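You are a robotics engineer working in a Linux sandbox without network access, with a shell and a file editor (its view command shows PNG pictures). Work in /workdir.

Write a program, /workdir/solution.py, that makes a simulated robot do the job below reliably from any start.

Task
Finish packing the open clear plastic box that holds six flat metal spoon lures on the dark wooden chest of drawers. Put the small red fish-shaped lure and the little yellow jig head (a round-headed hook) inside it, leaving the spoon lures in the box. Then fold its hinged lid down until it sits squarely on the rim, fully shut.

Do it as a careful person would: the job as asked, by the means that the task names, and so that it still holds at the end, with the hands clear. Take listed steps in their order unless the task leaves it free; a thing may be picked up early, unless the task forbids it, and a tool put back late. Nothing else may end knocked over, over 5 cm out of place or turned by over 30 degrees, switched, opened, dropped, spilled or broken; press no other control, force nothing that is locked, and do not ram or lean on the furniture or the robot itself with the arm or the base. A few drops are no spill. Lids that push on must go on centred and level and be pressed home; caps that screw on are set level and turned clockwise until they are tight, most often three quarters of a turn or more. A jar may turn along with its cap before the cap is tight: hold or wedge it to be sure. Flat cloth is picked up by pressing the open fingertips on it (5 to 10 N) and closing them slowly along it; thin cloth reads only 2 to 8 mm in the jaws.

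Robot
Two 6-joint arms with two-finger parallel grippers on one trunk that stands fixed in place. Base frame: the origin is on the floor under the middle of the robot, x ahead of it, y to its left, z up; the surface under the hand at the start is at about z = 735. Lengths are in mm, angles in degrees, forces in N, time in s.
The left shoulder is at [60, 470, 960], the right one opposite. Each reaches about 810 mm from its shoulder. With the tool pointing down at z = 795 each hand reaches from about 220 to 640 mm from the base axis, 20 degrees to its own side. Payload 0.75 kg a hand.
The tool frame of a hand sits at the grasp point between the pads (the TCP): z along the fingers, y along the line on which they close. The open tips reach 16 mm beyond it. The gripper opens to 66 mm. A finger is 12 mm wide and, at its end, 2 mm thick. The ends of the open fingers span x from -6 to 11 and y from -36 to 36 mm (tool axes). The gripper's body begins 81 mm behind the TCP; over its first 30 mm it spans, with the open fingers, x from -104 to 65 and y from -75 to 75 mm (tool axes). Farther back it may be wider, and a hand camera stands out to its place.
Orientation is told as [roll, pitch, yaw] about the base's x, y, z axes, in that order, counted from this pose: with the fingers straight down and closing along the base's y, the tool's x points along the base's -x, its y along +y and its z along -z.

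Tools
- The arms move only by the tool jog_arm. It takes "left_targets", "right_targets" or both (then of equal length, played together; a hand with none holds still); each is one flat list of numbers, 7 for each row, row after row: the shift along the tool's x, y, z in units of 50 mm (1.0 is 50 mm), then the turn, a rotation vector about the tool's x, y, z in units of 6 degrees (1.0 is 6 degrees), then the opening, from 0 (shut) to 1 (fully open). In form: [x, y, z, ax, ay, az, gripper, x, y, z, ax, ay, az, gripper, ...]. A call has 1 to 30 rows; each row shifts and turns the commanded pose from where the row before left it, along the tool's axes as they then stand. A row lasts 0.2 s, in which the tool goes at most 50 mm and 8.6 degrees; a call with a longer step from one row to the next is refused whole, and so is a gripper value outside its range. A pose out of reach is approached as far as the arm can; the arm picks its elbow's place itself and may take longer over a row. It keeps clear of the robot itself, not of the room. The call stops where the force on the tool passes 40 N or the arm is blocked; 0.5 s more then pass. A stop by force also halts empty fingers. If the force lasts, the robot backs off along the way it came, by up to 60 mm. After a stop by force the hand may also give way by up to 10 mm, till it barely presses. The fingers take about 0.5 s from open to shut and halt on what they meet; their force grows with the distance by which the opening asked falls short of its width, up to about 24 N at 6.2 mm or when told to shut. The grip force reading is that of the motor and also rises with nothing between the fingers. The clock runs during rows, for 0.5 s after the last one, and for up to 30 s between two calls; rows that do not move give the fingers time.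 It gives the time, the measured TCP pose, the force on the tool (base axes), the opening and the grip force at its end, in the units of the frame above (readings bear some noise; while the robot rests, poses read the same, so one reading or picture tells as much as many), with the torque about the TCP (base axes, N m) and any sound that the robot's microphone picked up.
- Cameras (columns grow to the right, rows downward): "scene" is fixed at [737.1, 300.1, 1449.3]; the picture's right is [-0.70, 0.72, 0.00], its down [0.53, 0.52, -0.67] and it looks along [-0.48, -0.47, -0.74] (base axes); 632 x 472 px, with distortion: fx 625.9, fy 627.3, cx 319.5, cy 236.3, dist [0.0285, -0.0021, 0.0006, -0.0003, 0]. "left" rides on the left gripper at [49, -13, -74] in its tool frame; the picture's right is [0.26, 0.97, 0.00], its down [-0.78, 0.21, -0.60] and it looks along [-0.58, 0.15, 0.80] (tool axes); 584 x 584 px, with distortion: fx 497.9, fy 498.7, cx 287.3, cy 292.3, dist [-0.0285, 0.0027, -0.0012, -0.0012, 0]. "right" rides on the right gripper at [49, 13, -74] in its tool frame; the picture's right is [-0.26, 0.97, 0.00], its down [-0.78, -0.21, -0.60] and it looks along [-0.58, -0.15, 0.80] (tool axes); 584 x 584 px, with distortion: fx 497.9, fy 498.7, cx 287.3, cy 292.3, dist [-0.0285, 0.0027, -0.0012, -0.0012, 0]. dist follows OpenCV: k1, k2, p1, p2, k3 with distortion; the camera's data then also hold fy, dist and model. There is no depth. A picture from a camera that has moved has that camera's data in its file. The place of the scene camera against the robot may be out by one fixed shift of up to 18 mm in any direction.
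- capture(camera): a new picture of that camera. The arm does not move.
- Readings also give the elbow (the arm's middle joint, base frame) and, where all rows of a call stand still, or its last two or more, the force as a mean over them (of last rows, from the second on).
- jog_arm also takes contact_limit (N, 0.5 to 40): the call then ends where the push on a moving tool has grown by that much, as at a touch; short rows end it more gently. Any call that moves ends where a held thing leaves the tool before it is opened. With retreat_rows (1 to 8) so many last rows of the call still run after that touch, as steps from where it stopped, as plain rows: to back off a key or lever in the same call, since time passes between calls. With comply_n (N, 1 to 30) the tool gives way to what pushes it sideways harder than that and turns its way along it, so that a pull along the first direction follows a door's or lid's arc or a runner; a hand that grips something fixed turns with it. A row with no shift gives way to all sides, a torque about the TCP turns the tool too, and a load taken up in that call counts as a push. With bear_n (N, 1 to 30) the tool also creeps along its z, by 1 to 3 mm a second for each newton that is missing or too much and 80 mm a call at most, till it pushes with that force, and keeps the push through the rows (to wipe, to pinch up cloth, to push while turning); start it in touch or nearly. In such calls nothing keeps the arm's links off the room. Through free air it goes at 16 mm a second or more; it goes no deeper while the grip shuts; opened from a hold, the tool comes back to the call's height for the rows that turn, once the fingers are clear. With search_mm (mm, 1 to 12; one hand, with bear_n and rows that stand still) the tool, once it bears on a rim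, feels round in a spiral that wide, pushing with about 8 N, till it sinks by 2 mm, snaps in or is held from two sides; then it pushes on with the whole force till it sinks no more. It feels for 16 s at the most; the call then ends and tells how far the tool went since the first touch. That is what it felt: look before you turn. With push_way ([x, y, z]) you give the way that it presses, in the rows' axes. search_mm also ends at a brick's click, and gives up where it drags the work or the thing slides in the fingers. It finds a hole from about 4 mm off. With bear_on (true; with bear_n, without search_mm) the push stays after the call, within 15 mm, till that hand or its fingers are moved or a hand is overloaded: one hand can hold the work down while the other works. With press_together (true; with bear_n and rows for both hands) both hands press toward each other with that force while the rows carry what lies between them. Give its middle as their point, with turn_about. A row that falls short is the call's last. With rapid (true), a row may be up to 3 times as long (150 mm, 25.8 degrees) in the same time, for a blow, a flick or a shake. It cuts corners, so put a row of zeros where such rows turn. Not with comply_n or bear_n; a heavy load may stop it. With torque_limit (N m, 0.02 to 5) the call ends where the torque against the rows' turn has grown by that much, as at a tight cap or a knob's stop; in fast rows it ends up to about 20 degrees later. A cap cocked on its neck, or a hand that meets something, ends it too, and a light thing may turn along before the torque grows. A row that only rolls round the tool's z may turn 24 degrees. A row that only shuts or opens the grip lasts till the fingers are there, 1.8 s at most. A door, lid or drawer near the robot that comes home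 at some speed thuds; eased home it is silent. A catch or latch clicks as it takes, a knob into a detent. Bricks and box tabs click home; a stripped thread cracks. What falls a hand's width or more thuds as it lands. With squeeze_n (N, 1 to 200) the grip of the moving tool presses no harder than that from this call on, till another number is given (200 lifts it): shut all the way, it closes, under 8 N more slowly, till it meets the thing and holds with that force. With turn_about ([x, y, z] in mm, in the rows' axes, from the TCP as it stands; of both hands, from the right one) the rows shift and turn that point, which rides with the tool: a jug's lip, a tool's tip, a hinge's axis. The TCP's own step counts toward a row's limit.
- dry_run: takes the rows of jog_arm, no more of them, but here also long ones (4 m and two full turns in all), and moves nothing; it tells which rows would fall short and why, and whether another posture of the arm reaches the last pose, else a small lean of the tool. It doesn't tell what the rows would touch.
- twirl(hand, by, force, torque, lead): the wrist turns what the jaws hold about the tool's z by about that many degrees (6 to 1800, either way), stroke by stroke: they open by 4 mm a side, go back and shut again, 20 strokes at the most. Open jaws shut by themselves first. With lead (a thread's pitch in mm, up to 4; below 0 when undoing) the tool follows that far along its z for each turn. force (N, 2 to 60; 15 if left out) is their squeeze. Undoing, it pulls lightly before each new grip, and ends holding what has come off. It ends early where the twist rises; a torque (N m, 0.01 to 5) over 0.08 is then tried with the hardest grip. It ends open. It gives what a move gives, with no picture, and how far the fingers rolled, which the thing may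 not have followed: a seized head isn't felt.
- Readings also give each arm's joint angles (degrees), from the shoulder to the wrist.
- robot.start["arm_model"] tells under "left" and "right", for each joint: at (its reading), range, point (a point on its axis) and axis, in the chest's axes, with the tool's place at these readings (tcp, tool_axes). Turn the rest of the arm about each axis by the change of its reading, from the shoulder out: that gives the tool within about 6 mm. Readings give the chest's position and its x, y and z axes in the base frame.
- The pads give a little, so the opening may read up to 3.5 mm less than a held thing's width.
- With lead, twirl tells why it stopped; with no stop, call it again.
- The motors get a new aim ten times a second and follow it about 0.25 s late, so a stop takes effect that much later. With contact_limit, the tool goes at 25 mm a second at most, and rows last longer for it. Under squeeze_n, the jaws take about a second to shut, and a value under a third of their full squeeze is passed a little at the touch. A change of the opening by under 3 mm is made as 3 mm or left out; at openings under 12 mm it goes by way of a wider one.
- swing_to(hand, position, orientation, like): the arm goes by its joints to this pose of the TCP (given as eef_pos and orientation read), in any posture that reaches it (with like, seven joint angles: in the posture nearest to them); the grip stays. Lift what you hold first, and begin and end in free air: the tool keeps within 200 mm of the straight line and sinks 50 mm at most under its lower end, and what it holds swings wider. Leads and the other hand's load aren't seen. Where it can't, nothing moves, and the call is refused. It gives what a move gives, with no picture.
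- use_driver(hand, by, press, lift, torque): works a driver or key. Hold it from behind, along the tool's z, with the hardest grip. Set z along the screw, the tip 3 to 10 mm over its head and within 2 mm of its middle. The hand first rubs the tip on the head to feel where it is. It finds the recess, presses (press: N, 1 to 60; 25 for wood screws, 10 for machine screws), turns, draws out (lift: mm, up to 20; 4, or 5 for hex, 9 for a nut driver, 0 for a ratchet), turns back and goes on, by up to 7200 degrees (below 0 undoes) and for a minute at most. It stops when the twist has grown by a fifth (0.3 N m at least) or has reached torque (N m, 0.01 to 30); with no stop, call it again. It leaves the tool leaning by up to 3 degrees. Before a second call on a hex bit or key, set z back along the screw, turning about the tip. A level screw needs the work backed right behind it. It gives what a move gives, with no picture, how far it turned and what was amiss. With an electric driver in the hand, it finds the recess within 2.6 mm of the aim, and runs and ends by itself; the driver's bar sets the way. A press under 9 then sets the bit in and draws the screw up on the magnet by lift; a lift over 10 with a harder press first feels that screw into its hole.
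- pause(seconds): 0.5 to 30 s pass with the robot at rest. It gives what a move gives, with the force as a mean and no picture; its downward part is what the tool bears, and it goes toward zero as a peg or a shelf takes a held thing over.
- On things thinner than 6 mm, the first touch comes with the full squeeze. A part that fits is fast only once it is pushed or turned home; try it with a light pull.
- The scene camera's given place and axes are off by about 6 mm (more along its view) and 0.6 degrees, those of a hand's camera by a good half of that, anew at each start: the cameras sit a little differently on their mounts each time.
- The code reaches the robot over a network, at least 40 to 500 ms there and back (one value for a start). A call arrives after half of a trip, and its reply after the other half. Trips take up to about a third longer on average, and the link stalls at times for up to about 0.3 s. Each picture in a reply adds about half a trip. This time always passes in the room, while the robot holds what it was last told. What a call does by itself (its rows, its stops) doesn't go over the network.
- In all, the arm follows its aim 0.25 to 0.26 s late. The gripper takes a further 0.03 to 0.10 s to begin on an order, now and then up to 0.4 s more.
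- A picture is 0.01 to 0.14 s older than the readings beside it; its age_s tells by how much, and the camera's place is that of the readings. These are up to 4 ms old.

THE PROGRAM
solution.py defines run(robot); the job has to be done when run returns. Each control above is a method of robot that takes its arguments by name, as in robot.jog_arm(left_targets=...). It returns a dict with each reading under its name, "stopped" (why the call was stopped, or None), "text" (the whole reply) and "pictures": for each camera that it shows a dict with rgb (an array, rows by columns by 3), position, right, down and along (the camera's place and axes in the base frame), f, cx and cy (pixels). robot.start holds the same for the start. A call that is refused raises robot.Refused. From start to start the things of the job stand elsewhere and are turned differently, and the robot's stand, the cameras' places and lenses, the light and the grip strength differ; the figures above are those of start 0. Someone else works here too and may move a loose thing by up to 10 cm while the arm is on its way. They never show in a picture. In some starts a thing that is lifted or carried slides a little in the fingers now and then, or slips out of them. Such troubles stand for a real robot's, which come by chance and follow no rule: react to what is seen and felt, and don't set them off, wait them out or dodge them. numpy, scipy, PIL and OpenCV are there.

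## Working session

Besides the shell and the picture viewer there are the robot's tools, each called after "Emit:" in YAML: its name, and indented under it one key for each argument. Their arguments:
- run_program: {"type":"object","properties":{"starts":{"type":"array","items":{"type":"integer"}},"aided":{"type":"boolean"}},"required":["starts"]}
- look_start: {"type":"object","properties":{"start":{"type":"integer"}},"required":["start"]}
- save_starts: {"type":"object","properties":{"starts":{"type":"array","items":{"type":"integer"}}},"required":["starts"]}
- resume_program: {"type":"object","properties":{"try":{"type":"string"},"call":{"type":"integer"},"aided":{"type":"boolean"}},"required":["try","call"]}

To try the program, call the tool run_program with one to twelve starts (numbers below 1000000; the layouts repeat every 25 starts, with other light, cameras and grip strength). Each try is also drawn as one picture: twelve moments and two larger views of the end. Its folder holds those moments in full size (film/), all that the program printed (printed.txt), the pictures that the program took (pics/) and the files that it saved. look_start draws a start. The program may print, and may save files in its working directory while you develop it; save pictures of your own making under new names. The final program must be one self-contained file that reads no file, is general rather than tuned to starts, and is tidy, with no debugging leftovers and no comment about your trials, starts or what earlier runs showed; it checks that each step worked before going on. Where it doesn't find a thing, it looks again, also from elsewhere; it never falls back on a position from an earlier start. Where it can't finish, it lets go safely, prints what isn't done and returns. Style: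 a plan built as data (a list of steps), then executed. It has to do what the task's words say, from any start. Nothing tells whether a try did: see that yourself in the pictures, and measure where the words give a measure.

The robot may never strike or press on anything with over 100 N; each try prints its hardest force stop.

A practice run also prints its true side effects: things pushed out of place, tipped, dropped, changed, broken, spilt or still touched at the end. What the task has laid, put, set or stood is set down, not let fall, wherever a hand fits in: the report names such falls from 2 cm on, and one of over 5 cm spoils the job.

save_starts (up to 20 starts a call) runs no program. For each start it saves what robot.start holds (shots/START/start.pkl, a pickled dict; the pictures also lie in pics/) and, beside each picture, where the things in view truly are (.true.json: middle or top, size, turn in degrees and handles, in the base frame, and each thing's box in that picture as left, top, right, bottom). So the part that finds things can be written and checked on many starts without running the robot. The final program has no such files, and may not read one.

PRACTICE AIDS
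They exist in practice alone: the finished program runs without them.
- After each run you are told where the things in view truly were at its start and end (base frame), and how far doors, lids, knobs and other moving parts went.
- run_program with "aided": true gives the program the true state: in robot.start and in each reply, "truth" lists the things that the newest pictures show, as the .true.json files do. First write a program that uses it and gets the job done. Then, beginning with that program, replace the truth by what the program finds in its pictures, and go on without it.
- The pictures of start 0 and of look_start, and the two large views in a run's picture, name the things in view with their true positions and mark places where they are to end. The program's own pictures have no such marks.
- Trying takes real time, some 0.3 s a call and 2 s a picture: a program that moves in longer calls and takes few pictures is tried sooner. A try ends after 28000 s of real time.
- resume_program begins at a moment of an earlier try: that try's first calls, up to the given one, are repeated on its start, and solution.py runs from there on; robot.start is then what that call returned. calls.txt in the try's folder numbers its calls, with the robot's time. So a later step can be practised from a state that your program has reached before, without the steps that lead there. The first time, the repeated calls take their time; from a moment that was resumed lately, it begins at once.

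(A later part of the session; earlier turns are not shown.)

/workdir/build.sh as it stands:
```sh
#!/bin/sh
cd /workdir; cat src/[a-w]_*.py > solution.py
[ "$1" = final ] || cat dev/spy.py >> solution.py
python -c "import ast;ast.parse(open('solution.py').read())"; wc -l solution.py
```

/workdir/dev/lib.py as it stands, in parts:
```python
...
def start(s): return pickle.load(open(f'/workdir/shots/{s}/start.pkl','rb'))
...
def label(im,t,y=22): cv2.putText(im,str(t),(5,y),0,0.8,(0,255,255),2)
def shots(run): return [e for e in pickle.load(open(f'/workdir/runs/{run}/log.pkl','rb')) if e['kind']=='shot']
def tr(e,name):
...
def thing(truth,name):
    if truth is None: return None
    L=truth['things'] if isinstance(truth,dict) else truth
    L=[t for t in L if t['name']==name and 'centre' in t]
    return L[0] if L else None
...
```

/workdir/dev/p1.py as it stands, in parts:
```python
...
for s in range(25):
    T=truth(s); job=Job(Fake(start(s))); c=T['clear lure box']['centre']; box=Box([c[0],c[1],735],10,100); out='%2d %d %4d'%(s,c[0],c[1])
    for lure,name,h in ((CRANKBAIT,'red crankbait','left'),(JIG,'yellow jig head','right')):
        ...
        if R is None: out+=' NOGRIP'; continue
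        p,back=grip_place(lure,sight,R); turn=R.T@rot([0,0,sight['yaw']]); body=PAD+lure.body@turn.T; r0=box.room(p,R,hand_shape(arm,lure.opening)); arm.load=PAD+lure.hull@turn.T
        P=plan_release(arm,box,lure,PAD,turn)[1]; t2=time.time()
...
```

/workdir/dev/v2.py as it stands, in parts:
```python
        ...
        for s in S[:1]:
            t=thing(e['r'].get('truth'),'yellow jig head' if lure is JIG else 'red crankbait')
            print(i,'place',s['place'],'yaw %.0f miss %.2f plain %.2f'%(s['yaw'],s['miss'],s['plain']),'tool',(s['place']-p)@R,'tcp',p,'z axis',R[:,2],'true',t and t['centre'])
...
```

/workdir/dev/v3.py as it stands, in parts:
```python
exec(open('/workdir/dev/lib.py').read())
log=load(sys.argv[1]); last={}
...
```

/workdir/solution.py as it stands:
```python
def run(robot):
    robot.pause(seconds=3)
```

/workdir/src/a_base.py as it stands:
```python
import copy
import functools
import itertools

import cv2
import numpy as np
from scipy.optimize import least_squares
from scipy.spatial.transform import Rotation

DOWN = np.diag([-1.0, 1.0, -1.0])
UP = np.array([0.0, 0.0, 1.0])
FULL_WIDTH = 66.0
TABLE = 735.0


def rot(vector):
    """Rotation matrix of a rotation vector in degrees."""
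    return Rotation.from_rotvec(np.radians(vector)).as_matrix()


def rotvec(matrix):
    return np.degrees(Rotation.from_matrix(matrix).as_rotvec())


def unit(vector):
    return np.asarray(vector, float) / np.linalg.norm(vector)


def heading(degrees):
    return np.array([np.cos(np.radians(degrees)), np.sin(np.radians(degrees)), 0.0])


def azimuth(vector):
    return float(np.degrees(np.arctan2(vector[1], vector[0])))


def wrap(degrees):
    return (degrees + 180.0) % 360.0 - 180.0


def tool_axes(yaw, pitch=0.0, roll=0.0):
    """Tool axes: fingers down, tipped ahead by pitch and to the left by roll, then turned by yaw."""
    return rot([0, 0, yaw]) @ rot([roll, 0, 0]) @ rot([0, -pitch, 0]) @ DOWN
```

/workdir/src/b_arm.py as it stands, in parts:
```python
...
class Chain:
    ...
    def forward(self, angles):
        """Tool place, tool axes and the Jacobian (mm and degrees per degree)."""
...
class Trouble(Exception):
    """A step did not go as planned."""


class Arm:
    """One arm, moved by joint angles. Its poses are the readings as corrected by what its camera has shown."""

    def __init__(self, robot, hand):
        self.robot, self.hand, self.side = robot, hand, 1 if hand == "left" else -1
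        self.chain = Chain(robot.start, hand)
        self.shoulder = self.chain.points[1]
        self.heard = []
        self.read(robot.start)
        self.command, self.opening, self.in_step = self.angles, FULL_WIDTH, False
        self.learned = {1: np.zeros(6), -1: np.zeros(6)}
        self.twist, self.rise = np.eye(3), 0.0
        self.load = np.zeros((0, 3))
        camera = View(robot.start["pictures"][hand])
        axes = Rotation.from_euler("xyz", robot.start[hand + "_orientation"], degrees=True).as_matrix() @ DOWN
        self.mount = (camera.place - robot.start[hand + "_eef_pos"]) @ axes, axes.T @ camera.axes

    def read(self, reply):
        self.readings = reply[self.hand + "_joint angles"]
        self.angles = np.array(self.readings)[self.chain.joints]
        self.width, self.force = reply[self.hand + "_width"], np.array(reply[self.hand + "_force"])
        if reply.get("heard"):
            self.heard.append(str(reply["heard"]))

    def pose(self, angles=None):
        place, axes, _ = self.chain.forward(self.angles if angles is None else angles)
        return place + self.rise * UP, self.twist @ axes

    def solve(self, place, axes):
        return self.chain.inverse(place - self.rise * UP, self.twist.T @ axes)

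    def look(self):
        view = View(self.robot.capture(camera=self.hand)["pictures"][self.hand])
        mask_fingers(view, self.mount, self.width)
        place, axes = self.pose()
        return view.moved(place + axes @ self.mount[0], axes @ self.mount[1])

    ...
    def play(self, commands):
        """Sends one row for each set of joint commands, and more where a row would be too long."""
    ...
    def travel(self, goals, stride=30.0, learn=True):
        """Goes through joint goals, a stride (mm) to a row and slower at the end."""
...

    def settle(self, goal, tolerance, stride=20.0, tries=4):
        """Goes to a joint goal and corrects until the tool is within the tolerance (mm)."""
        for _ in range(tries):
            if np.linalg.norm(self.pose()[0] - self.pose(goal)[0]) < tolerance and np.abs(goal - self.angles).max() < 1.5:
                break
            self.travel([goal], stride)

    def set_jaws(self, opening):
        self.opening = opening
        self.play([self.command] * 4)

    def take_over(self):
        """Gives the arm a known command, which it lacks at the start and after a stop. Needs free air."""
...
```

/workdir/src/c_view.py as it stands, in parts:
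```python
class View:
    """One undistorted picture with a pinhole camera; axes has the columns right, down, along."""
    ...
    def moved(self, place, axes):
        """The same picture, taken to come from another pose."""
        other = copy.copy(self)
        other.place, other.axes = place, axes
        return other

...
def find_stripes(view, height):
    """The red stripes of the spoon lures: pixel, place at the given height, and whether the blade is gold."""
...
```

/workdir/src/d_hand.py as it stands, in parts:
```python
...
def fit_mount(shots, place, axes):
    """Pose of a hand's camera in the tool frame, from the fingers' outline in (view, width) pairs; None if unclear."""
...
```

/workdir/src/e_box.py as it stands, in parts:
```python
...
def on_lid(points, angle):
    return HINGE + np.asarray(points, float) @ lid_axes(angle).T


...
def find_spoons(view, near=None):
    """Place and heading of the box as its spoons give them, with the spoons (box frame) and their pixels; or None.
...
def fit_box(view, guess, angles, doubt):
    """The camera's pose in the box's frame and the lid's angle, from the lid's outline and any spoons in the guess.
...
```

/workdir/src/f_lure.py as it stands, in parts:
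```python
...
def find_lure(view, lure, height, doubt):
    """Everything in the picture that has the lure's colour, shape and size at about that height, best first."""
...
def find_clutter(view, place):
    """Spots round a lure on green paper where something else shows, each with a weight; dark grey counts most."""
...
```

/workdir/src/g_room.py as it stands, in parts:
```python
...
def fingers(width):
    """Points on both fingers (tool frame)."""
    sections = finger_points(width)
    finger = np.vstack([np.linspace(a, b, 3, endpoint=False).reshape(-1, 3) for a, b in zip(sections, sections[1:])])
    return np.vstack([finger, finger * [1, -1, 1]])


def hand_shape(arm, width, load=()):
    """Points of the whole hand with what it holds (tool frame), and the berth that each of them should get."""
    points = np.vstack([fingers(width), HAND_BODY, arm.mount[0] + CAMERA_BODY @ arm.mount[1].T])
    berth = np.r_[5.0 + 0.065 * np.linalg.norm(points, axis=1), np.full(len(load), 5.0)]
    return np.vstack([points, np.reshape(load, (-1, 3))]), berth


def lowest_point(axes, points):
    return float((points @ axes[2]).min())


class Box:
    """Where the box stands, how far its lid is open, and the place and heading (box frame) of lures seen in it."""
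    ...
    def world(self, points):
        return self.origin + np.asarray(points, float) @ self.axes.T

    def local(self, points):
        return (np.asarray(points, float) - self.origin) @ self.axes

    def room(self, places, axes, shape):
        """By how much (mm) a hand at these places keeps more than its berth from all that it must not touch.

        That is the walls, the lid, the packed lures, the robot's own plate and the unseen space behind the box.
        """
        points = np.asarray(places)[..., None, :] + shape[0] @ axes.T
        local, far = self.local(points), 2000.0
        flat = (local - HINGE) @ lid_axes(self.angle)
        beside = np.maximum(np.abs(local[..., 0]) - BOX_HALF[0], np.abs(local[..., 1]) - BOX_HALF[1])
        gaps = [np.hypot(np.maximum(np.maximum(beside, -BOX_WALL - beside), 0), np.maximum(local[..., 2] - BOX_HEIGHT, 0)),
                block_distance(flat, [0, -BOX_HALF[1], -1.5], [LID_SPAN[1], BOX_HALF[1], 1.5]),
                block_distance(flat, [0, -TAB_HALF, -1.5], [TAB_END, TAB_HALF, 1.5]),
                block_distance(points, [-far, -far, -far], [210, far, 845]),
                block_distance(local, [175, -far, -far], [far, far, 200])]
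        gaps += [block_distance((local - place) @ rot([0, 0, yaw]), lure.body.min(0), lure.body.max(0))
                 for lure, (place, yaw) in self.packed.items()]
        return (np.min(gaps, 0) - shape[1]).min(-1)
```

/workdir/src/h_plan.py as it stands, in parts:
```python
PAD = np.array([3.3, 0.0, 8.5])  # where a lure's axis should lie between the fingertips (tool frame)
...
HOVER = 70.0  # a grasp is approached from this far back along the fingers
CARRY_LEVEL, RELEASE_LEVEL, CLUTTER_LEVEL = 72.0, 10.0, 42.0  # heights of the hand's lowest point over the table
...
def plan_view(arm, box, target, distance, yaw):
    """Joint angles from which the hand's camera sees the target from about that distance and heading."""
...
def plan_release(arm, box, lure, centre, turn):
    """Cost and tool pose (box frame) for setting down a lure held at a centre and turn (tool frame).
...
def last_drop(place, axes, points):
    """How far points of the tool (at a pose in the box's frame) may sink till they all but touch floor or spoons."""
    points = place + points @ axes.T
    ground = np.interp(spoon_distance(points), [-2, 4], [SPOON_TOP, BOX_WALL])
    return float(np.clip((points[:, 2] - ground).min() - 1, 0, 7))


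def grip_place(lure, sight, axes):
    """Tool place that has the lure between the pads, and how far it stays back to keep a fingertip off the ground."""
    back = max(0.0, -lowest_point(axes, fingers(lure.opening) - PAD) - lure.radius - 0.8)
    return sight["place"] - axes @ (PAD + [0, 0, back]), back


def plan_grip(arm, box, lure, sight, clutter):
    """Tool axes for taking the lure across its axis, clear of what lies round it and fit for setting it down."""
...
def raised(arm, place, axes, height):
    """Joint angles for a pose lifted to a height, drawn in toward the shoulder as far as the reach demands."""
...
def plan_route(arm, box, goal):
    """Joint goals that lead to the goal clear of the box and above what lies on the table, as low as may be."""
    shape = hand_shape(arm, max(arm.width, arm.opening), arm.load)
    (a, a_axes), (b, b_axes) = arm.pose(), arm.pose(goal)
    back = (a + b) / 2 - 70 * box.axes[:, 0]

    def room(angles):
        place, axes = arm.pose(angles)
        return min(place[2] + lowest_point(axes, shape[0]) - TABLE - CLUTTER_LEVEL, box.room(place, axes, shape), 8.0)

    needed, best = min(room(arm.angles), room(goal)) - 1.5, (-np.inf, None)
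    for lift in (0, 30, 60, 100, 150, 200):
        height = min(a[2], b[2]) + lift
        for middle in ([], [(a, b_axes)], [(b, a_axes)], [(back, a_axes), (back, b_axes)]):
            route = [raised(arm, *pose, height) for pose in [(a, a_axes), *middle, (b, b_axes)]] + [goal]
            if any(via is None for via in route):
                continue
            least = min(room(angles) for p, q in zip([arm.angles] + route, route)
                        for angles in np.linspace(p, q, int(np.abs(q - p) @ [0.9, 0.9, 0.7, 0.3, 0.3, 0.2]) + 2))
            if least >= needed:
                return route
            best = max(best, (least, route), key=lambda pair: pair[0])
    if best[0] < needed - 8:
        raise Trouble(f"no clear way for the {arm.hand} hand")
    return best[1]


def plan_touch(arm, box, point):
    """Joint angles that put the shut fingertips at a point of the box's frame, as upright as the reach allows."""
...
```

```bash
cd /workdir; cat > src/i_job.py <<'EOF'


class Job:
    """What is known of the scene, and the actions that the plan is made of."""

    def __init__(self, robot):
        self.robot = robot
        self.arms = {hand: Arm(robot, hand) for hand in ("left", "right")}
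        self.box, self.last_seen, self.laid = None, {}, set()

    # Moving about

    def move(self, arm, goal, stride=35.0):
        """Takes an arm to joint angles by a clear way, with the other arm out of it."""
        if goal is None:
            raise Trouble(f"the {arm.hand} hand cannot reach where it has to go")
        if self.other(arm).pose()[0][1] * arm.side > -300:
            self.park(self.other(arm))
        arm.travel(plan_route(arm, self.box, goal), stride)

    def park(self, arm):
        goal = arm.solve(np.array([300, 350 * arm.side, TABLE + 290]), tool_axes(0))
        arm.travel(plan_route(arm, self.box, goal), 40)

    def withdraw(self, arm):
        """Lifts a hand straight up until it and its load are above the box's walls."""
        place, axes = arm.pose()
        height = TABLE + CARRY_LEVEL - lowest_point(axes, np.vstack([fingers(arm.width), arm.load]))
        goal = raised(arm, place, axes, height)
        if goal is not None and height > place[2] + 3:
            arm.travel([goal], 20)
        if not arm.in_step:
            arm.take_over()

    def other(self, arm):
        return self.arms["right" if arm.hand == "left" else "left"]

    def arm_for(self, place):
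        """The arm on that side of the box."""
        return self.arms["left" if place[1] > self.box.origin[1] + 20 else "right"]

    def lid_arm(self):
        return self.arms["left" if self.box.origin[1] > 0 else "right"]

    # Looking

    def scene(self):
        return View(self.robot.capture(camera="scene")["pictures"]["scene"])

    def calibrate(self, hand):
        """Finds where the camera sits on the hand, from its own fingers against the wall."""
        arm = self.arms[hand]
        arm.take_over()
        for yaw, pitch in ((0, 50), (25 * arm.side, 40), (0, 25)):
            arm.travel([arm.solve(np.array([300, 210 * arm.side, TABLE + 315]), tool_axes(yaw, pitch))], 40)
            shots = []
            for opening in (FULL_WIDTH / 2, FULL_WIDTH):
                arm.set_jaws(opening)
                shots.append((arm.look(), opening))
            mount = fit_mount(shots, *arm.mount)
            if mount:
                arm.mount = mount
                return self.park(arm)
        raise Trouble("the fingers do not show plainly")

    def view_box(self, arm):
        """Looks into the open box with an empty hand and takes over where it stands; gives the view and the fit."""
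        box, arm.opening = self.box, FULL_WIDTH
        for turn, distance in ((-20, 340), (0, 380), (-40, 320), (15, 420)):
            self.move(arm, plan_view(arm, box, box.world([15, 0, 25]), distance, box.yaw + turn * arm.side))
            view = arm.look()
            guess = find_spoons(view, box.origin)
            fit = guess and fit_box(view, guess, np.arange(40, 113, 2.0), (80, 10, 4, 20))
            if fit:
                box.follow(view, fit)
                return view, fit
            if guess:
                box.origin = guess["origin"]
        raise Trouble("the open box does not show")

    def find_box(self):
        """Finds the box, and learns from it how far each hand's true pose is from its readings."""
        def glances():
            yield from (View(self.robot.start["pictures"][hand]) for hand in self.arms if self.box is None)
            for x, y in ((450, -80), (450, 80), (450, -240), (450, 240), (350, -80), (350, 80)):
                arm = self.arms["left" if y > 0 else "right"]
                self.move(arm, plan_view(arm, None, np.array([x, y, TABLE]), 400, 0))
                yield arm.look()

        overview = find_spoons(self.scene()) or find_spoons(View(self.robot.start["pictures"]["scene"]))
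        guess = overview or next(filter(None, map(find_spoons, glances())), None)
        if guess is None:
            raise Trouble("no box with spoon lures shows")
        box = self.box = Box(guess["origin"], guess["yaw"], 100.0)
        fits, yaws = {}, [overview["yaw"]] * 8 if overview else []
        for arm in (self.other(self.lid_arm()), self.lid_arm())[::-1]:
            fits[arm] = self.view_box(arm)
            yaws.append(box.yaw)
        box.yaw = azimuth(sum(map(heading, yaws)))
        for arm, (view, fit) in fits.items():
            twist = box.axes @ fit["camera"].axes @ view.axes.T
            lever = view.axes @ arm.mount[1].T @ arm.mount[0]
            camera = view.place - lever + twist @ lever
            arm.twist, arm.rise = twist @ arm.twist, arm.rise + TABLE + fit["camera"].place[2] - camera[2]
            box.origin = np.r_[(camera - box.axes @ fit["camera"].place)[:2], TABLE]

    def confirm_box(self, arm):
        """Whether the spoons that show past the hand's load lie where they should; small errors are taken up."""
        box, shifts = self.box, []
        for stripe in find_stripes(arm.look(), TABLE + SPOON_TOP):
            row = box.world(STRIPES[:3] if stripe["gold"] else STRIPES[3:])
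            shifts.append(min(stripe["place"] - row, key=np.linalg.norm))
        small = [shift for shift in shifts if np.linalg.norm(shift) < 13]
        if 2 * len(small) < len(shifts):
            return False
        box.origin = box.origin + np.sum(small, axis=0) / (len(small) + 0.5)
        return True

    def sights(self, view, lure, doubt=4.0):
        """What the view shows of the lure in and round the box."""
        return [sight for sight in find_lure(view, lure, TABLE + lure.radius + 2, doubt)
                if sight["miss"] < (1.6 if self.box.holds(sight["place"]) else 1.2)
                and np.linalg.norm(sight["place"] - self.box.origin) < 400]

    def search(self, lure):
        """Finds the lure with a hand's camera; gives the arm, the view and the sighting."""
        def spots():
            if lure in self.last_seen:
                yield self.last_seen.pop(lure), 250
            yield from ((sight["place"], 250) for sight in self.sights(self.scene(), lure, 8.0)[:2])
            for x, y in ((-10, 170), (-70, -200), (-60, 0), (70, 170), (-60, -290), (20, -170), (-70, 200)):
                yield self.box.world([x, y, 0]), 330

        for spot, distance in spots():
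            arm = self.arm_for(spot)
            arm.opening = FULL_WIDTH
            for _ in range(3):
                self.move(arm, plan_view(arm, self.box, spot, distance, self.box.yaw - 15 * arm.side))
                view = arm.look()
                sights = self.sights(view, lure)
                if not sights:
                    break
                sight = sights[0]
                near = distance < 300 and np.linalg.norm(sight["place"] - spot) < 60 and arm is self.arm_for(sight["place"])
                if self.box.holds(sight["place"]) or near and sight["whole"] and (sight["plain"] > 0.45 or distance < 240):
                    self.last_seen[lure] = sight["place"]
                    return arm, view, sight
                spot, distance, arm = sight["place"], 210 if near else 250, self.arm_for(sight["place"])
        raise Trouble(f"the {lure.name} does not show")

    def track(self, arm, lure, sight):
        """Looks at the lure again from close by."""
        found = [s for s in find_lure(arm.look(), lure, sight["place"][2], 2.5) if s["miss"] < 1.6]
        if not found:
            raise Trouble(f"the {lure.name} is out of sight")
        fresh = min(found, key=lambda s: np.linalg.norm(s["place"] - sight["place"]))
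        self.last_seen[lure] = fresh["place"]
        if fresh["plain"] < 0.5:
            fresh["yaw"] = sight["yaw"]
        if np.linalg.norm(fresh["place"] - sight["place"]) > 18 or abs(wrap(fresh["yaw"] - sight["yaw"])) > 14:
            raise Trouble(f"the {lure.name} is not where it was")
        return fresh

    # Packing

    def holder(self, lure):
        """The arm that has the lure in its jaws, if any. Jaws that have lost it are opened."""
        for arm in self.arms.values():
            if arm.grip and arm.grip.lure is lure:
                if -6.5 < arm.width - 2 * lure.radius < 4:
                    return arm
                self.last_seen[lure] = np.r_[arm.pose()[0][:2], TABLE]
                arm.let_go()
        return None

    def pick(self, lure):
        """Takes the lure up, watching it all the way down; nothing is done if it is held or packed already."""
        if self.holder(lure):
            return
        arm, view, sight = self.search(lure)
        if self.box.holds(sight["place"]):
            return
        self.laid.discard(lure)
        axes = plan_grip(arm, self.box, lure, sight, find_clutter(view, sight["place"]))
        if axes is None:
            raise Trouble(f"no clear grip on the {lure.name}")

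        def goal(gap):
            return arm.reach(grip_place(lure, sight, axes)[0] - gap * axes[:, 2], axes)

        arm.opening = lure.opening
        self.move(arm, goal(HOVER))
        sight = self.track(arm, lure, sight)
        arm.settle(goal(32), 3.0)
        sight = self.track(arm, lure, sight)
        for _ in range(4):
            arm.settle(goal(9), 2.0, 10)
            landed = arm.lower(goal(0)) > 2.5
            sight = self.track(arm, lure, sight)
            place, now = arm.pose()
            off = (sight["place"] - place) @ now - PAD
            if abs(off[0]) < 0.5 * lure.radius and abs(off[1]) < 5 and off[2] < (7 if landed else 3.5):
                break
        else:
            raise Trouble(f"the fingers do not come to the {lure.name}")
        arm.grip = Grip(lure, (PAD + off) * [1, 0, 1], now.T @ rot([0, 0, sight["yaw"]]), arm.angles)
        arm.set_jaws(0.0)
        if self.holder(lure):
            arm.travel([goal(25)], 8, learn=False)
            self.withdraw(arm)
        if not self.holder(lure):
            raise Trouble(f"the {lure.name} is not in the jaws")

    def put(self, lure):
        """Carries the held lure over the box, lowers it to the floor and lets go."""
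        arm, box = self.holder(lure), self.box
        if arm is None:
            return

        def check_held():
            if not self.holder(lure):
                raise Trouble(f"the {lure.name} has left the jaws")

        def goal(lift):
            return arm.reach(box.world(place + lift * UP), box.axes @ axes)

        for looked_again in (False, True):
            plan = plan_release(arm, box, lure, arm.grip.centre, arm.grip.turn)[1]
            if plan is None:
                raise Trouble(f"no room for the {lure.name} within reach")
            place, axes = plan
            self.move(arm, goal(CARRY_LEVEL - RELEASE_LEVEL), 25)
            check_held()
            if self.confirm_box(arm) or looked_again:
                break
            self.view_box(self.other(arm))
            check_held()
        drop = last_drop(place, axes, np.vstack([arm.load, fingers(lure.release)]))
        for lift, tolerance in ((CARRY_LEVEL - RELEASE_LEVEL - 8, 3.0), (9, 2.0)):
            arm.settle(goal(lift), tolerance, 12)
            check_held()
        if arm.lower(goal(-drop)) > drop + 8:
            raise Trouble(f"the {lure.name} does not get down to the box's floor")
        check_held()
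        arm.let_go()
        self.laid.add(lure)
        self.last_seen[lure] = box.world(place * [1, 1, 0])
        self.withdraw(arm)

    def check_packed(self, lure):
        """Sees the lure lie in the box; one that was set down there and is hidden must show nowhere else."""
        box = self.box
        sights = [sight for sight in self.sights(self.view_box(self.lid_arm())[0], lure) if box.holds(sight["place"])]
        try:
            sight = sights[0] if sights else self.search(lure)[2]
        except Unseen:
            if lure in self.laid:
                return print(f"The {lure.name} was set down in the box and shows nowhere outside it.")
            raise
        self.last_seen[lure] = sight["place"]
        if not box.holds(sight["place"]):
            raise Trouble(f"the {lure.name} lies outside the box")
        box.packed[lure] = box.local(sight["place"]), sight["yaw"] - box.yaw

    # Shutting

    def view_lid(self):
        """Finds the lid's angle once it has been moved."""
        box, arm = self.box, self.lid_arm()
        arm.opening = FULL_WIDTH
        for turn, distance in ((-20, 320), (0, 360), (-40, 300)):
            self.move(arm, plan_view(arm, box, box.world([5, 0, 40]), distance, box.yaw + turn * arm.side))
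            view = arm.look()
            if find_spoons(view, box.origin):
                return self.view_box(arm)
            known = dict(origin=box.origin, yaw=box.yaw, spoons=np.zeros((0, 3)), pixels=np.zeros((0, 2)))
            fit = fit_box(view, known, np.arange(0, 60, 3.0), (10, 3, 1.5, 4))
            if fit:
                return box.follow(view, fit)
        raise Trouble("the lid does not show")

    def fold_lid(self):
        """Reaches over the lid with shut fingers and draws it down along its arc."""
        box, arm = self.box, self.lid_arm()
        if box.angle is None:
            box.angle = 60.0
            self.view_lid()
        if box.angle < 20:
            return
        side = 40.0 * arm.side
        behind = on_lid([LID_SPAN[1] - 12, side, 28], box.angle)
        arm.opening = 0.0
        self.move(arm, plan_touch(arm, box, np.r_[behind[:2], HINGE[2] + TAB_END + 25]))
        arc = [on_lid([110 + angle / 12, side * min(1, angle / 60), 8 + angle / 25], angle)
               for angle in np.linspace(box.angle - 5, 8, 16)]
        arm.clicked, box.angle = False, None
        arm.travel([plan_touch(arm, box, point) for point in [behind] + arc], 9)
        box.angle = 3.0

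    def press_lid(self):
        """Presses on the lid just inside its front edge, a little harder each time, until the catch clicks."""
        box, arm = self.box, self.lid_arm()
        spot = on_lid([117, 0, 0], 0)
        arm.opening = 0.0
        if arm.pose()[0][2] > TABLE + 120:
            self.move(arm, plan_touch(arm, box, spot + 50 * UP))
        arm.settle(plan_touch(arm, box, spot + 24 * UP), 2.5)
        arm.lower(plan_touch(arm, box, spot + 10 * UP))
        for _ in range(14):
            if arm.clicked or arm.force[2] > 34:
                break
            arm.nudge(-3 * UP)
        arm.travel([plan_touch(arm, box, spot + 60 * UP)], 15, learn=False)

    def check_shut(self):
        """The lid is shut if its catch has clicked and it is seen to lie level on the box."""
        self.view_lid()
        if self.box.angle > 8:
            raise Trouble(f"the lid stands open by {self.box.angle:.0f} degrees")
        if not self.lid_arm().clicked:
            raise Trouble("the catch has not clicked")

    # Ending

    def put_back(self):
        """Lays whatever a hand still holds down where it was taken from."""
        for arm in self.arms.values():
            if arm.grip and self.holder(arm.grip.lure):
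                place, axes = arm.pose(arm.grip.source)
                self.move(arm, arm.reach(place - HOVER * axes[:, 2], axes), 25)
                arm.settle(arm.reach(place + 9 * UP, axes), 2.0, 12)
                arm.lower(arm.grip.source)
                arm.let_go()

    def clear_hands(self):
        for arm in self.arms.values():
            self.withdraw(arm)
            self.park(arm)

    def back_off(self):
        for arm in self.arms.values():
            self.withdraw(arm)


# Each step: what it is for, how often it may be tried, and its actions; an action raises Trouble if its check fails.
PLAN = [
    ("measure the left hand's camera", 2, [(Job.calibrate, "left")]),
    ("measure the right hand's camera", 2, [(Job.calibrate, "right")]),
    ("find the box", 3, [(Job.find_box,)]),
    ("put the red lure into the box", 8, [(Job.pick, CRANKBAIT), (Job.put, CRANKBAIT), (Job.check_packed, CRANKBAIT)]),
    ("put the jig head into the box", 8, [(Job.pick, JIG), (Job.put, JIG), (Job.check_packed, JIG)]),
    ("shut the lid", 3, [(Job.fold_lid,), (Job.press_lid,), (Job.check_shut,)]),
]
ENDING = [
    ("let go of what is held", 3, [(Job.put_back,)]),
    ("take the hands away", 3, [(Job.clear_hands,)]),
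]


def attempt(job, aim, tries, actions):
    """Carries out one step, backing off and starting it anew when something goes wrong; tells whether it worked."""
    for number in range(tries):
        try:
            if number:
                job.back_off()
            for action, *arguments in actions:
                action(job, *arguments)
            return True
        except (Trouble, job.robot.Refused) as trouble:
            print(f"Trying to {aim}: {trouble}.")
    return False


def run(robot):
    job = Job(robot)
    undone = list(itertools.dropwhile(lambda step: attempt(job, *step), PLAN))
    undone += [step for step in ENDING if not attempt(job, *step)]
    if undone:
        print("Not done:", "; ".join(aim for aim, _, _ in undone))
    else:
        print("Done: both lures are in the box and its lid is shut.")
EOF
python - <<'EOF'
s=open('/workdir/src/i_job.py').read()
s=s.replace('raise Trouble(f"the {lure.name} does not show")','raise Unseen(f"the {lure.name} does not show")')
s=s.replace("for arm in (self.other(self.lid_arm()), self.lid_arm())[::-1]:","for arm in (self.arms[\"right\"], self.arms[\"left\"]):")
open('/workdir/src/i_job.py','w').write(s)
s=open('/workdir/src/a_base.py').read()
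s=s.replace("import copy\n","import collections\nimport copy\n")
open('/workdir/src/a_base.py','w').write(s)
s=open('/workdir/src/b_arm.py').read()
s=s.replace('''    """A step did not go as planned."""
''','''    """A step did not go as planned."""


class Unseen(Trouble):
    """A thing was looked for everywhere and not found."""


# A lure in the jaws: its origin and axes in the tool's frame, and the joint angles at which it was taken.
Grip = collections.namedtuple("Grip", "lure centre turn source")
''')
s=s.replace("        self.heard = []\n","        self.grip, self.clicked = None, False\n")
s=s.replace("        self.load = np.zeros((0, 3))\n","")
s=s.replace('''        if reply.get("heard"):
            self.heard.append(str(reply["heard"]))
''','''        self.clicked |= "click" in str(reply.get("heard"))

    @property
    def load(self):
        """Points on what the hand holds (tool frame)."""
        return self.grip.centre + self.grip.lure.hull @ self.grip.turn.T if self.grip else np.zeros((0, 3))
''')
s=s.replace('''    def look(self):''','''    def reach(self, place, axes):
        angles = self.solve(place, axes)
        if angles is None:
            raise Trouble(f"the {self.hand} hand cannot reach where it has to go")
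        return angles

    def look(self):''')
s=s.replace("def settle(self, goal, tolerance, stride=20.0, tries=4):","def settle(self, goal, tolerance, stride=20.0):")
s=s.replace("        for _ in range(tries):\n            if np.linalg.norm(self.pose()","        for _ in range(3):\n            if np.linalg.norm(self.pose()")
s=s.replace('''    def set_jaws(self, opening):
        self.opening = opening
        self.play([self.command] * 4)
''','''    def lower(self, goal):
        """Goes slowly down to a joint goal where it may touch something; gives the height (mm) that it stays above."""
        self.travel([goal], 6, learn=False)
        return self.pose()[0][2] - self.pose(goal)[0][2]

    def nudge(self, shift):
        """Shifts the command a little; against something fixed, that adds about a newton for each millimetre."""
        jacobian = self.chain.forward(self.command)[2]
        self.play([self.command + np.linalg.solve(jacobian, np.r_[shift, 0, 0, 0])] * 2)

    def set_jaws(self, opening):
        self.opening = opening
        self.play([self.command] * 4)

    def let_go(self):
        opening, self.grip = self.grip.lure.release, None
        self.set_jaws(opening)
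''')
open('/workdir/src/b_arm.py','w').write(s)
s=open('/workdir/src/g_room.py').read()
s=s.replace('''    def room(self, places''','''    def holds(self, place):
        return bool(np.all(np.abs(self.local(place)[:2]) < BOX_HALF - BOX_WALL))

    def follow(self, view, fit):
        """Takes over place, heading and lid angle from a fit in a view."""
        self.yaw, self.angle = rotvec(view.axes @ fit["camera"].axes.T)[2], fit["angle"]
        self.origin = np.r_[(view.place - self.axes @ fit["camera"].place)[:2], TABLE]

    def room(self, places''')
open('/workdir/src/g_room.py','w').write(s)
s=open('/workdir/src/h_plan.py').read()
s=s.replace('''    shape = hand_shape(arm, max(arm.width, arm.opening), arm.load)
''','''    if box is None:
        return [goal]
    shape = hand_shape(arm, max(arm.width, arm.opening), arm.load)
''')
open('/workdir/src/h_plan.py','w').write(s)
s=open('/workdir/dev/p1.py').read()
s=s.replace("arm.load=PAD+lure.hull@turn.T","arm.grip=Grip(lure,PAD,turn,None)")
open('/workdir/dev/p1.py','w').write(s)
EOF
python dev/p1.py
```

```text
 0 485  -90 | y 161 p-24 r  0 r 4 -> [23 28 23] y  89 p-26 r-21 r-0 top 118 8.6s | y  48 p  0 r  0 r 9 -> [-29   7  18] y-180 p  0 r  0 r3 top 88 0.3s
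 1 385  -90 | y  19 p  0 r  0 r 8 -> [-18  28  19] y -90 p 12 r  0 r-0 top 117 1.9s | y  59 p  0 r  0 r 6 -> [12 -7 19] y 170 p-18 r  0 r1 top 87 0.9s
 2 485  -90 | y -43 p 16 r  0 r22 -> [18 28 24] y -90 p 26 r 21 r-3 top 94 7.7s | y  49 p  0 r  0 r74 -> [-12   0  18] y-180 p-12 r  0 r7 top 87 0.3s
 3 385  -90 | y   5 p  8 r -5 r 5 -> [-18  28  19] y -90 p 12 r  0 r-0 top 117 1.7s | y  57 p  0 r  0 r 9 -> [23  7 19] y 160 p-24 r  0 r1 top 88 0.9s
 4 485  -90 | y-152 p  0 r  5 r 5 -> [18 28 30] y -90 p 26 r 21 r1 top 100 8.2s | y 112 p  0 r  0 r57 -> [-12   0  18] y-180 p-12 r  0 r7 top 87 0.2s
 5 435  -90 | y -13 p  0 r -5 r11 -> [-18  28  23] y  89 p-18 r  0 r0 top 117 4.3s | y  98 p  0 r  0 r47 -> [-18 -35  18] y  89 p  0 r  0 r1 top 87 0.6s
 6 435 -140 | y  40 p  8 r  0 r11 -> [-18  35  34] y  90 p-30 r  0 r2 top 101 8.9s | y -12 p  0 r  0 r32 -> [18  7 19] y 160 p-24 r  0 r5 top 87 0.5s
 7 435  -90 | y  13 p  0 r  0 r14 -> [-18  28  23] y  89 p-18 r  0 r0 top 92 5.1s | y -59 p  0 r  0 r60 -> [-18 -35  18] y  89 p  0 r  0 r1 top 87 0.7s
 8 435  -90 | y 141 p-16 r  0 r14 -> [-18  35  24] y -89 p 18 r  0 r0 top 118 3.1s | y  86 p  0 r  0 r47 -> [18  0 19] y 170 p-24 r  0 r5 top 88 0.5s
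 9 435  -90 | y 166 p  0 r  0 r 8 -> [-18  28  23] y  89 p-18 r  0 r0 top 92 4.1s | y -12 p  0 r  0 r11 -> [-18 -35  18] y  89 p  0 r  0 r2 top 88 0.7s
10 435  -90 | y -93 p  8 r  0 r12 -> [-18  28  22] y  89 p-18 r  0 r0 top 91 4.4s | y -64 p  0 r  0 r58 -> [23  7 19] y-180 p-30 r  0 r2 top 87 1.0s
11 385  -90 | y -71 p  0 r  0 r26 -> [-18  28  19] y -90 p 12 r  0 r-0 top 90 2.9s | y  82 p  0 r  0 r56 -> [-18 -28  18] y -89 p  0 r  0 r2 top 87 1.2s
12 435  -90 | y-116 p  0 r  0 r46 -> [-18  28  23] y  89 p-18 r  0 r0 top 92 6.6s | y  53 p  0 r  0 r48 -> [18  0 19] y 160 p-24 r  0 r5 top 88 0.6s
13 435  -90 | y -75 p  8 r  0 r17 -> [-18  28  22] y  89 p-18 r  0 r0 top 91 5.4s | y  85 p  0 r  0 r51 -> [23  7 19] y-180 p-30 r  0 r2 top 87 1.0s
14 435 -140 | y -68 p  8 r  0 r29 -> [-18  35  34] y  90 p-30 r  0 r2 top 101 8.4s | y  -9 p  0 r  0 r 8 -> [23 -7 19] y 160 p-30 r  0 r6 top 88 0.5s
15 485  -90 | y  31 p  0 r  0 r25 -> [18 28 29] y -90 p 26 r 21 r0 top 99 11.0s | y  65 p  0 r  0 r 8 -> [-29   0  18] y-180 p  0 r  0 r1 top 87 0.3s
16 435  -90 | y  15 p  0 r  0 r49 -> [-18  28  23] y  89 p-18 r  0 r0 top 92 4.6s | y  68 p  0 r  0 r38 -> [18  0 19] y 160 p-24 r  0 r5 top 88 0.6s
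17 435  -90 | y -53 p  0 r  0 r11 -> [-18  28  23] y  89 p-18 r  0 r0 top 92 4.6s | y -15 p  0 r  0 r 9 -> [12  0 19] y 160 p-18 r  0 r3 top 88 0.6s
18 435  -90 | y 159 p  0 r  0 r 9 -> [-12   0  23] y 165 p-16 r 19 r5 top 147 4.2s | y   9 p  0 r  0 r17 -> [-18  42  18] y  89 p  0 r  0 r2 top 87 0.3s
19 435  -90 | y 132 p -8 r 10 r 1 -> [-18  35  22] y -89 p 18 r  0 r-0 top 117 2.0s | y  15 p  0 r  0 r46 -> [23 -7 19] y 160 p-30 r  0 r2 top 87 1.0s
20 435  -90 | y-138 p  0 r  0 r17 -> [-18  28  23] y  89 p-18 r  0 r0 top 92 5.7s | y  15 p  0 r  0 r19 -> [-18 -35  18] y  89 p  0 r  0 r1 top 87 0.7s
21 435 -140 | y 102 p -8 r  0 r 3 -> [-6 21 29] y 100 p-36 r  0 r-2 top 118 6.8s | y  81 p  0 r  0 r47 -> [-18 -21  18] y 150 p  0 r  0 r1 top 88 0.9s
22 485  -90 | y 151 p -8 r  0 r16 -> [23 28 23] y  89 p-26 r-21 r-0 top 117 5.2s | y  25 p  0 r  0 r19 -> [-29   7  18] y-180 p  0 r  0 r3 top 87 0.3s
23 435  -90 | y -41 p 16 r  0 r18 -> [-18  49  23] y  90 p-12 r  0 r1 top 92 4.8s | y  37 p  0 r  0 r41 -> [-18 -35  18] y  89 p  0 r  0 r2 top 87 0.5s
24 385  -90 | y  24 p  8 r  0 r 9 -> [-18  28  19] y -90 p 12 r  0 r-0 top 90 2.6s | y  34 p  0 r  0 r 8 -> [23  7 19] y 160 p-24 r  0 r1 top 87 0.9s
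```

```bash
cd /workdir; ./build.sh; cat > dev/ev.py <<'EOF'
exec(open('/workdir/dev/lib.py').read())
for run in sorted(glob.glob('/workdir/runs/'+sys.argv[1]+'_start*'),key=lambda s:int(s.split('start')[-1])):
    run=os.path.basename(run); log=load(run); out=run
    b0=thing(log[0]['r'].get('truth'),'clear lure box')
    last={}; box=None; ev=[]
    for i,e in enumerate(log):
        T=e['r'].get('truth'); b=thing(T,'clear lure box')
        if b:
            if box and np.linalg.norm(np.subtract(b['centre'],box['centre']))>1.5: ev.append(f"box@{i}:{e['tag'] if i else ''}{np.subtract(b['centre'],box['centre'])[:2]}")
            box=b; b0=b0 or b
        for n in ('red crankbait','yellow jig head'):
            t=thing(T,n)
            if t:
                p=last.get(n); st=e.get('stack',[])
                if p and e['kind']=='jog_arm' and st==['put'] and 'want' not in e['loc']: ev.append(f"{n[0]}fall {p['centre'][2]-t['centre'][2]:.0f} t{p['tilt']}")
                last[n]=t
        if e['r'].get('stopped'): ev.append(f"STOP@{i}")
        if e['r'].get('heard') and 'click' not in str(e['r']['heard']): ev.append(f"{e['r']['heard']}@{i}")
    if box:
        B=Box([*box['centre'][:2],735],box['yaw']+90,0)
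        for n,t in last.items(): out+=f" | {n[0]} {B.local(t['centre']).round().astype(int)} y{wrap(t['yaw']-B.yaw):.0f} t{t['tilt']}"
    F=max([e['r'][h+'_force'][2] for e in log if e.get('tag')=='press_lid' and e['kind']=='jog_arm' for h in('left','right')],default=0)
    shut=[e['box'][2] for e in log if e.get('tag')=='clear_hands'][:1]
    print(out,'F%.0f'%F,'lid',np.round(shut,1) if shut and shut[0] is not None else shut,'; '.join(ev))
EOF
```

```text
1313 solution.py
```

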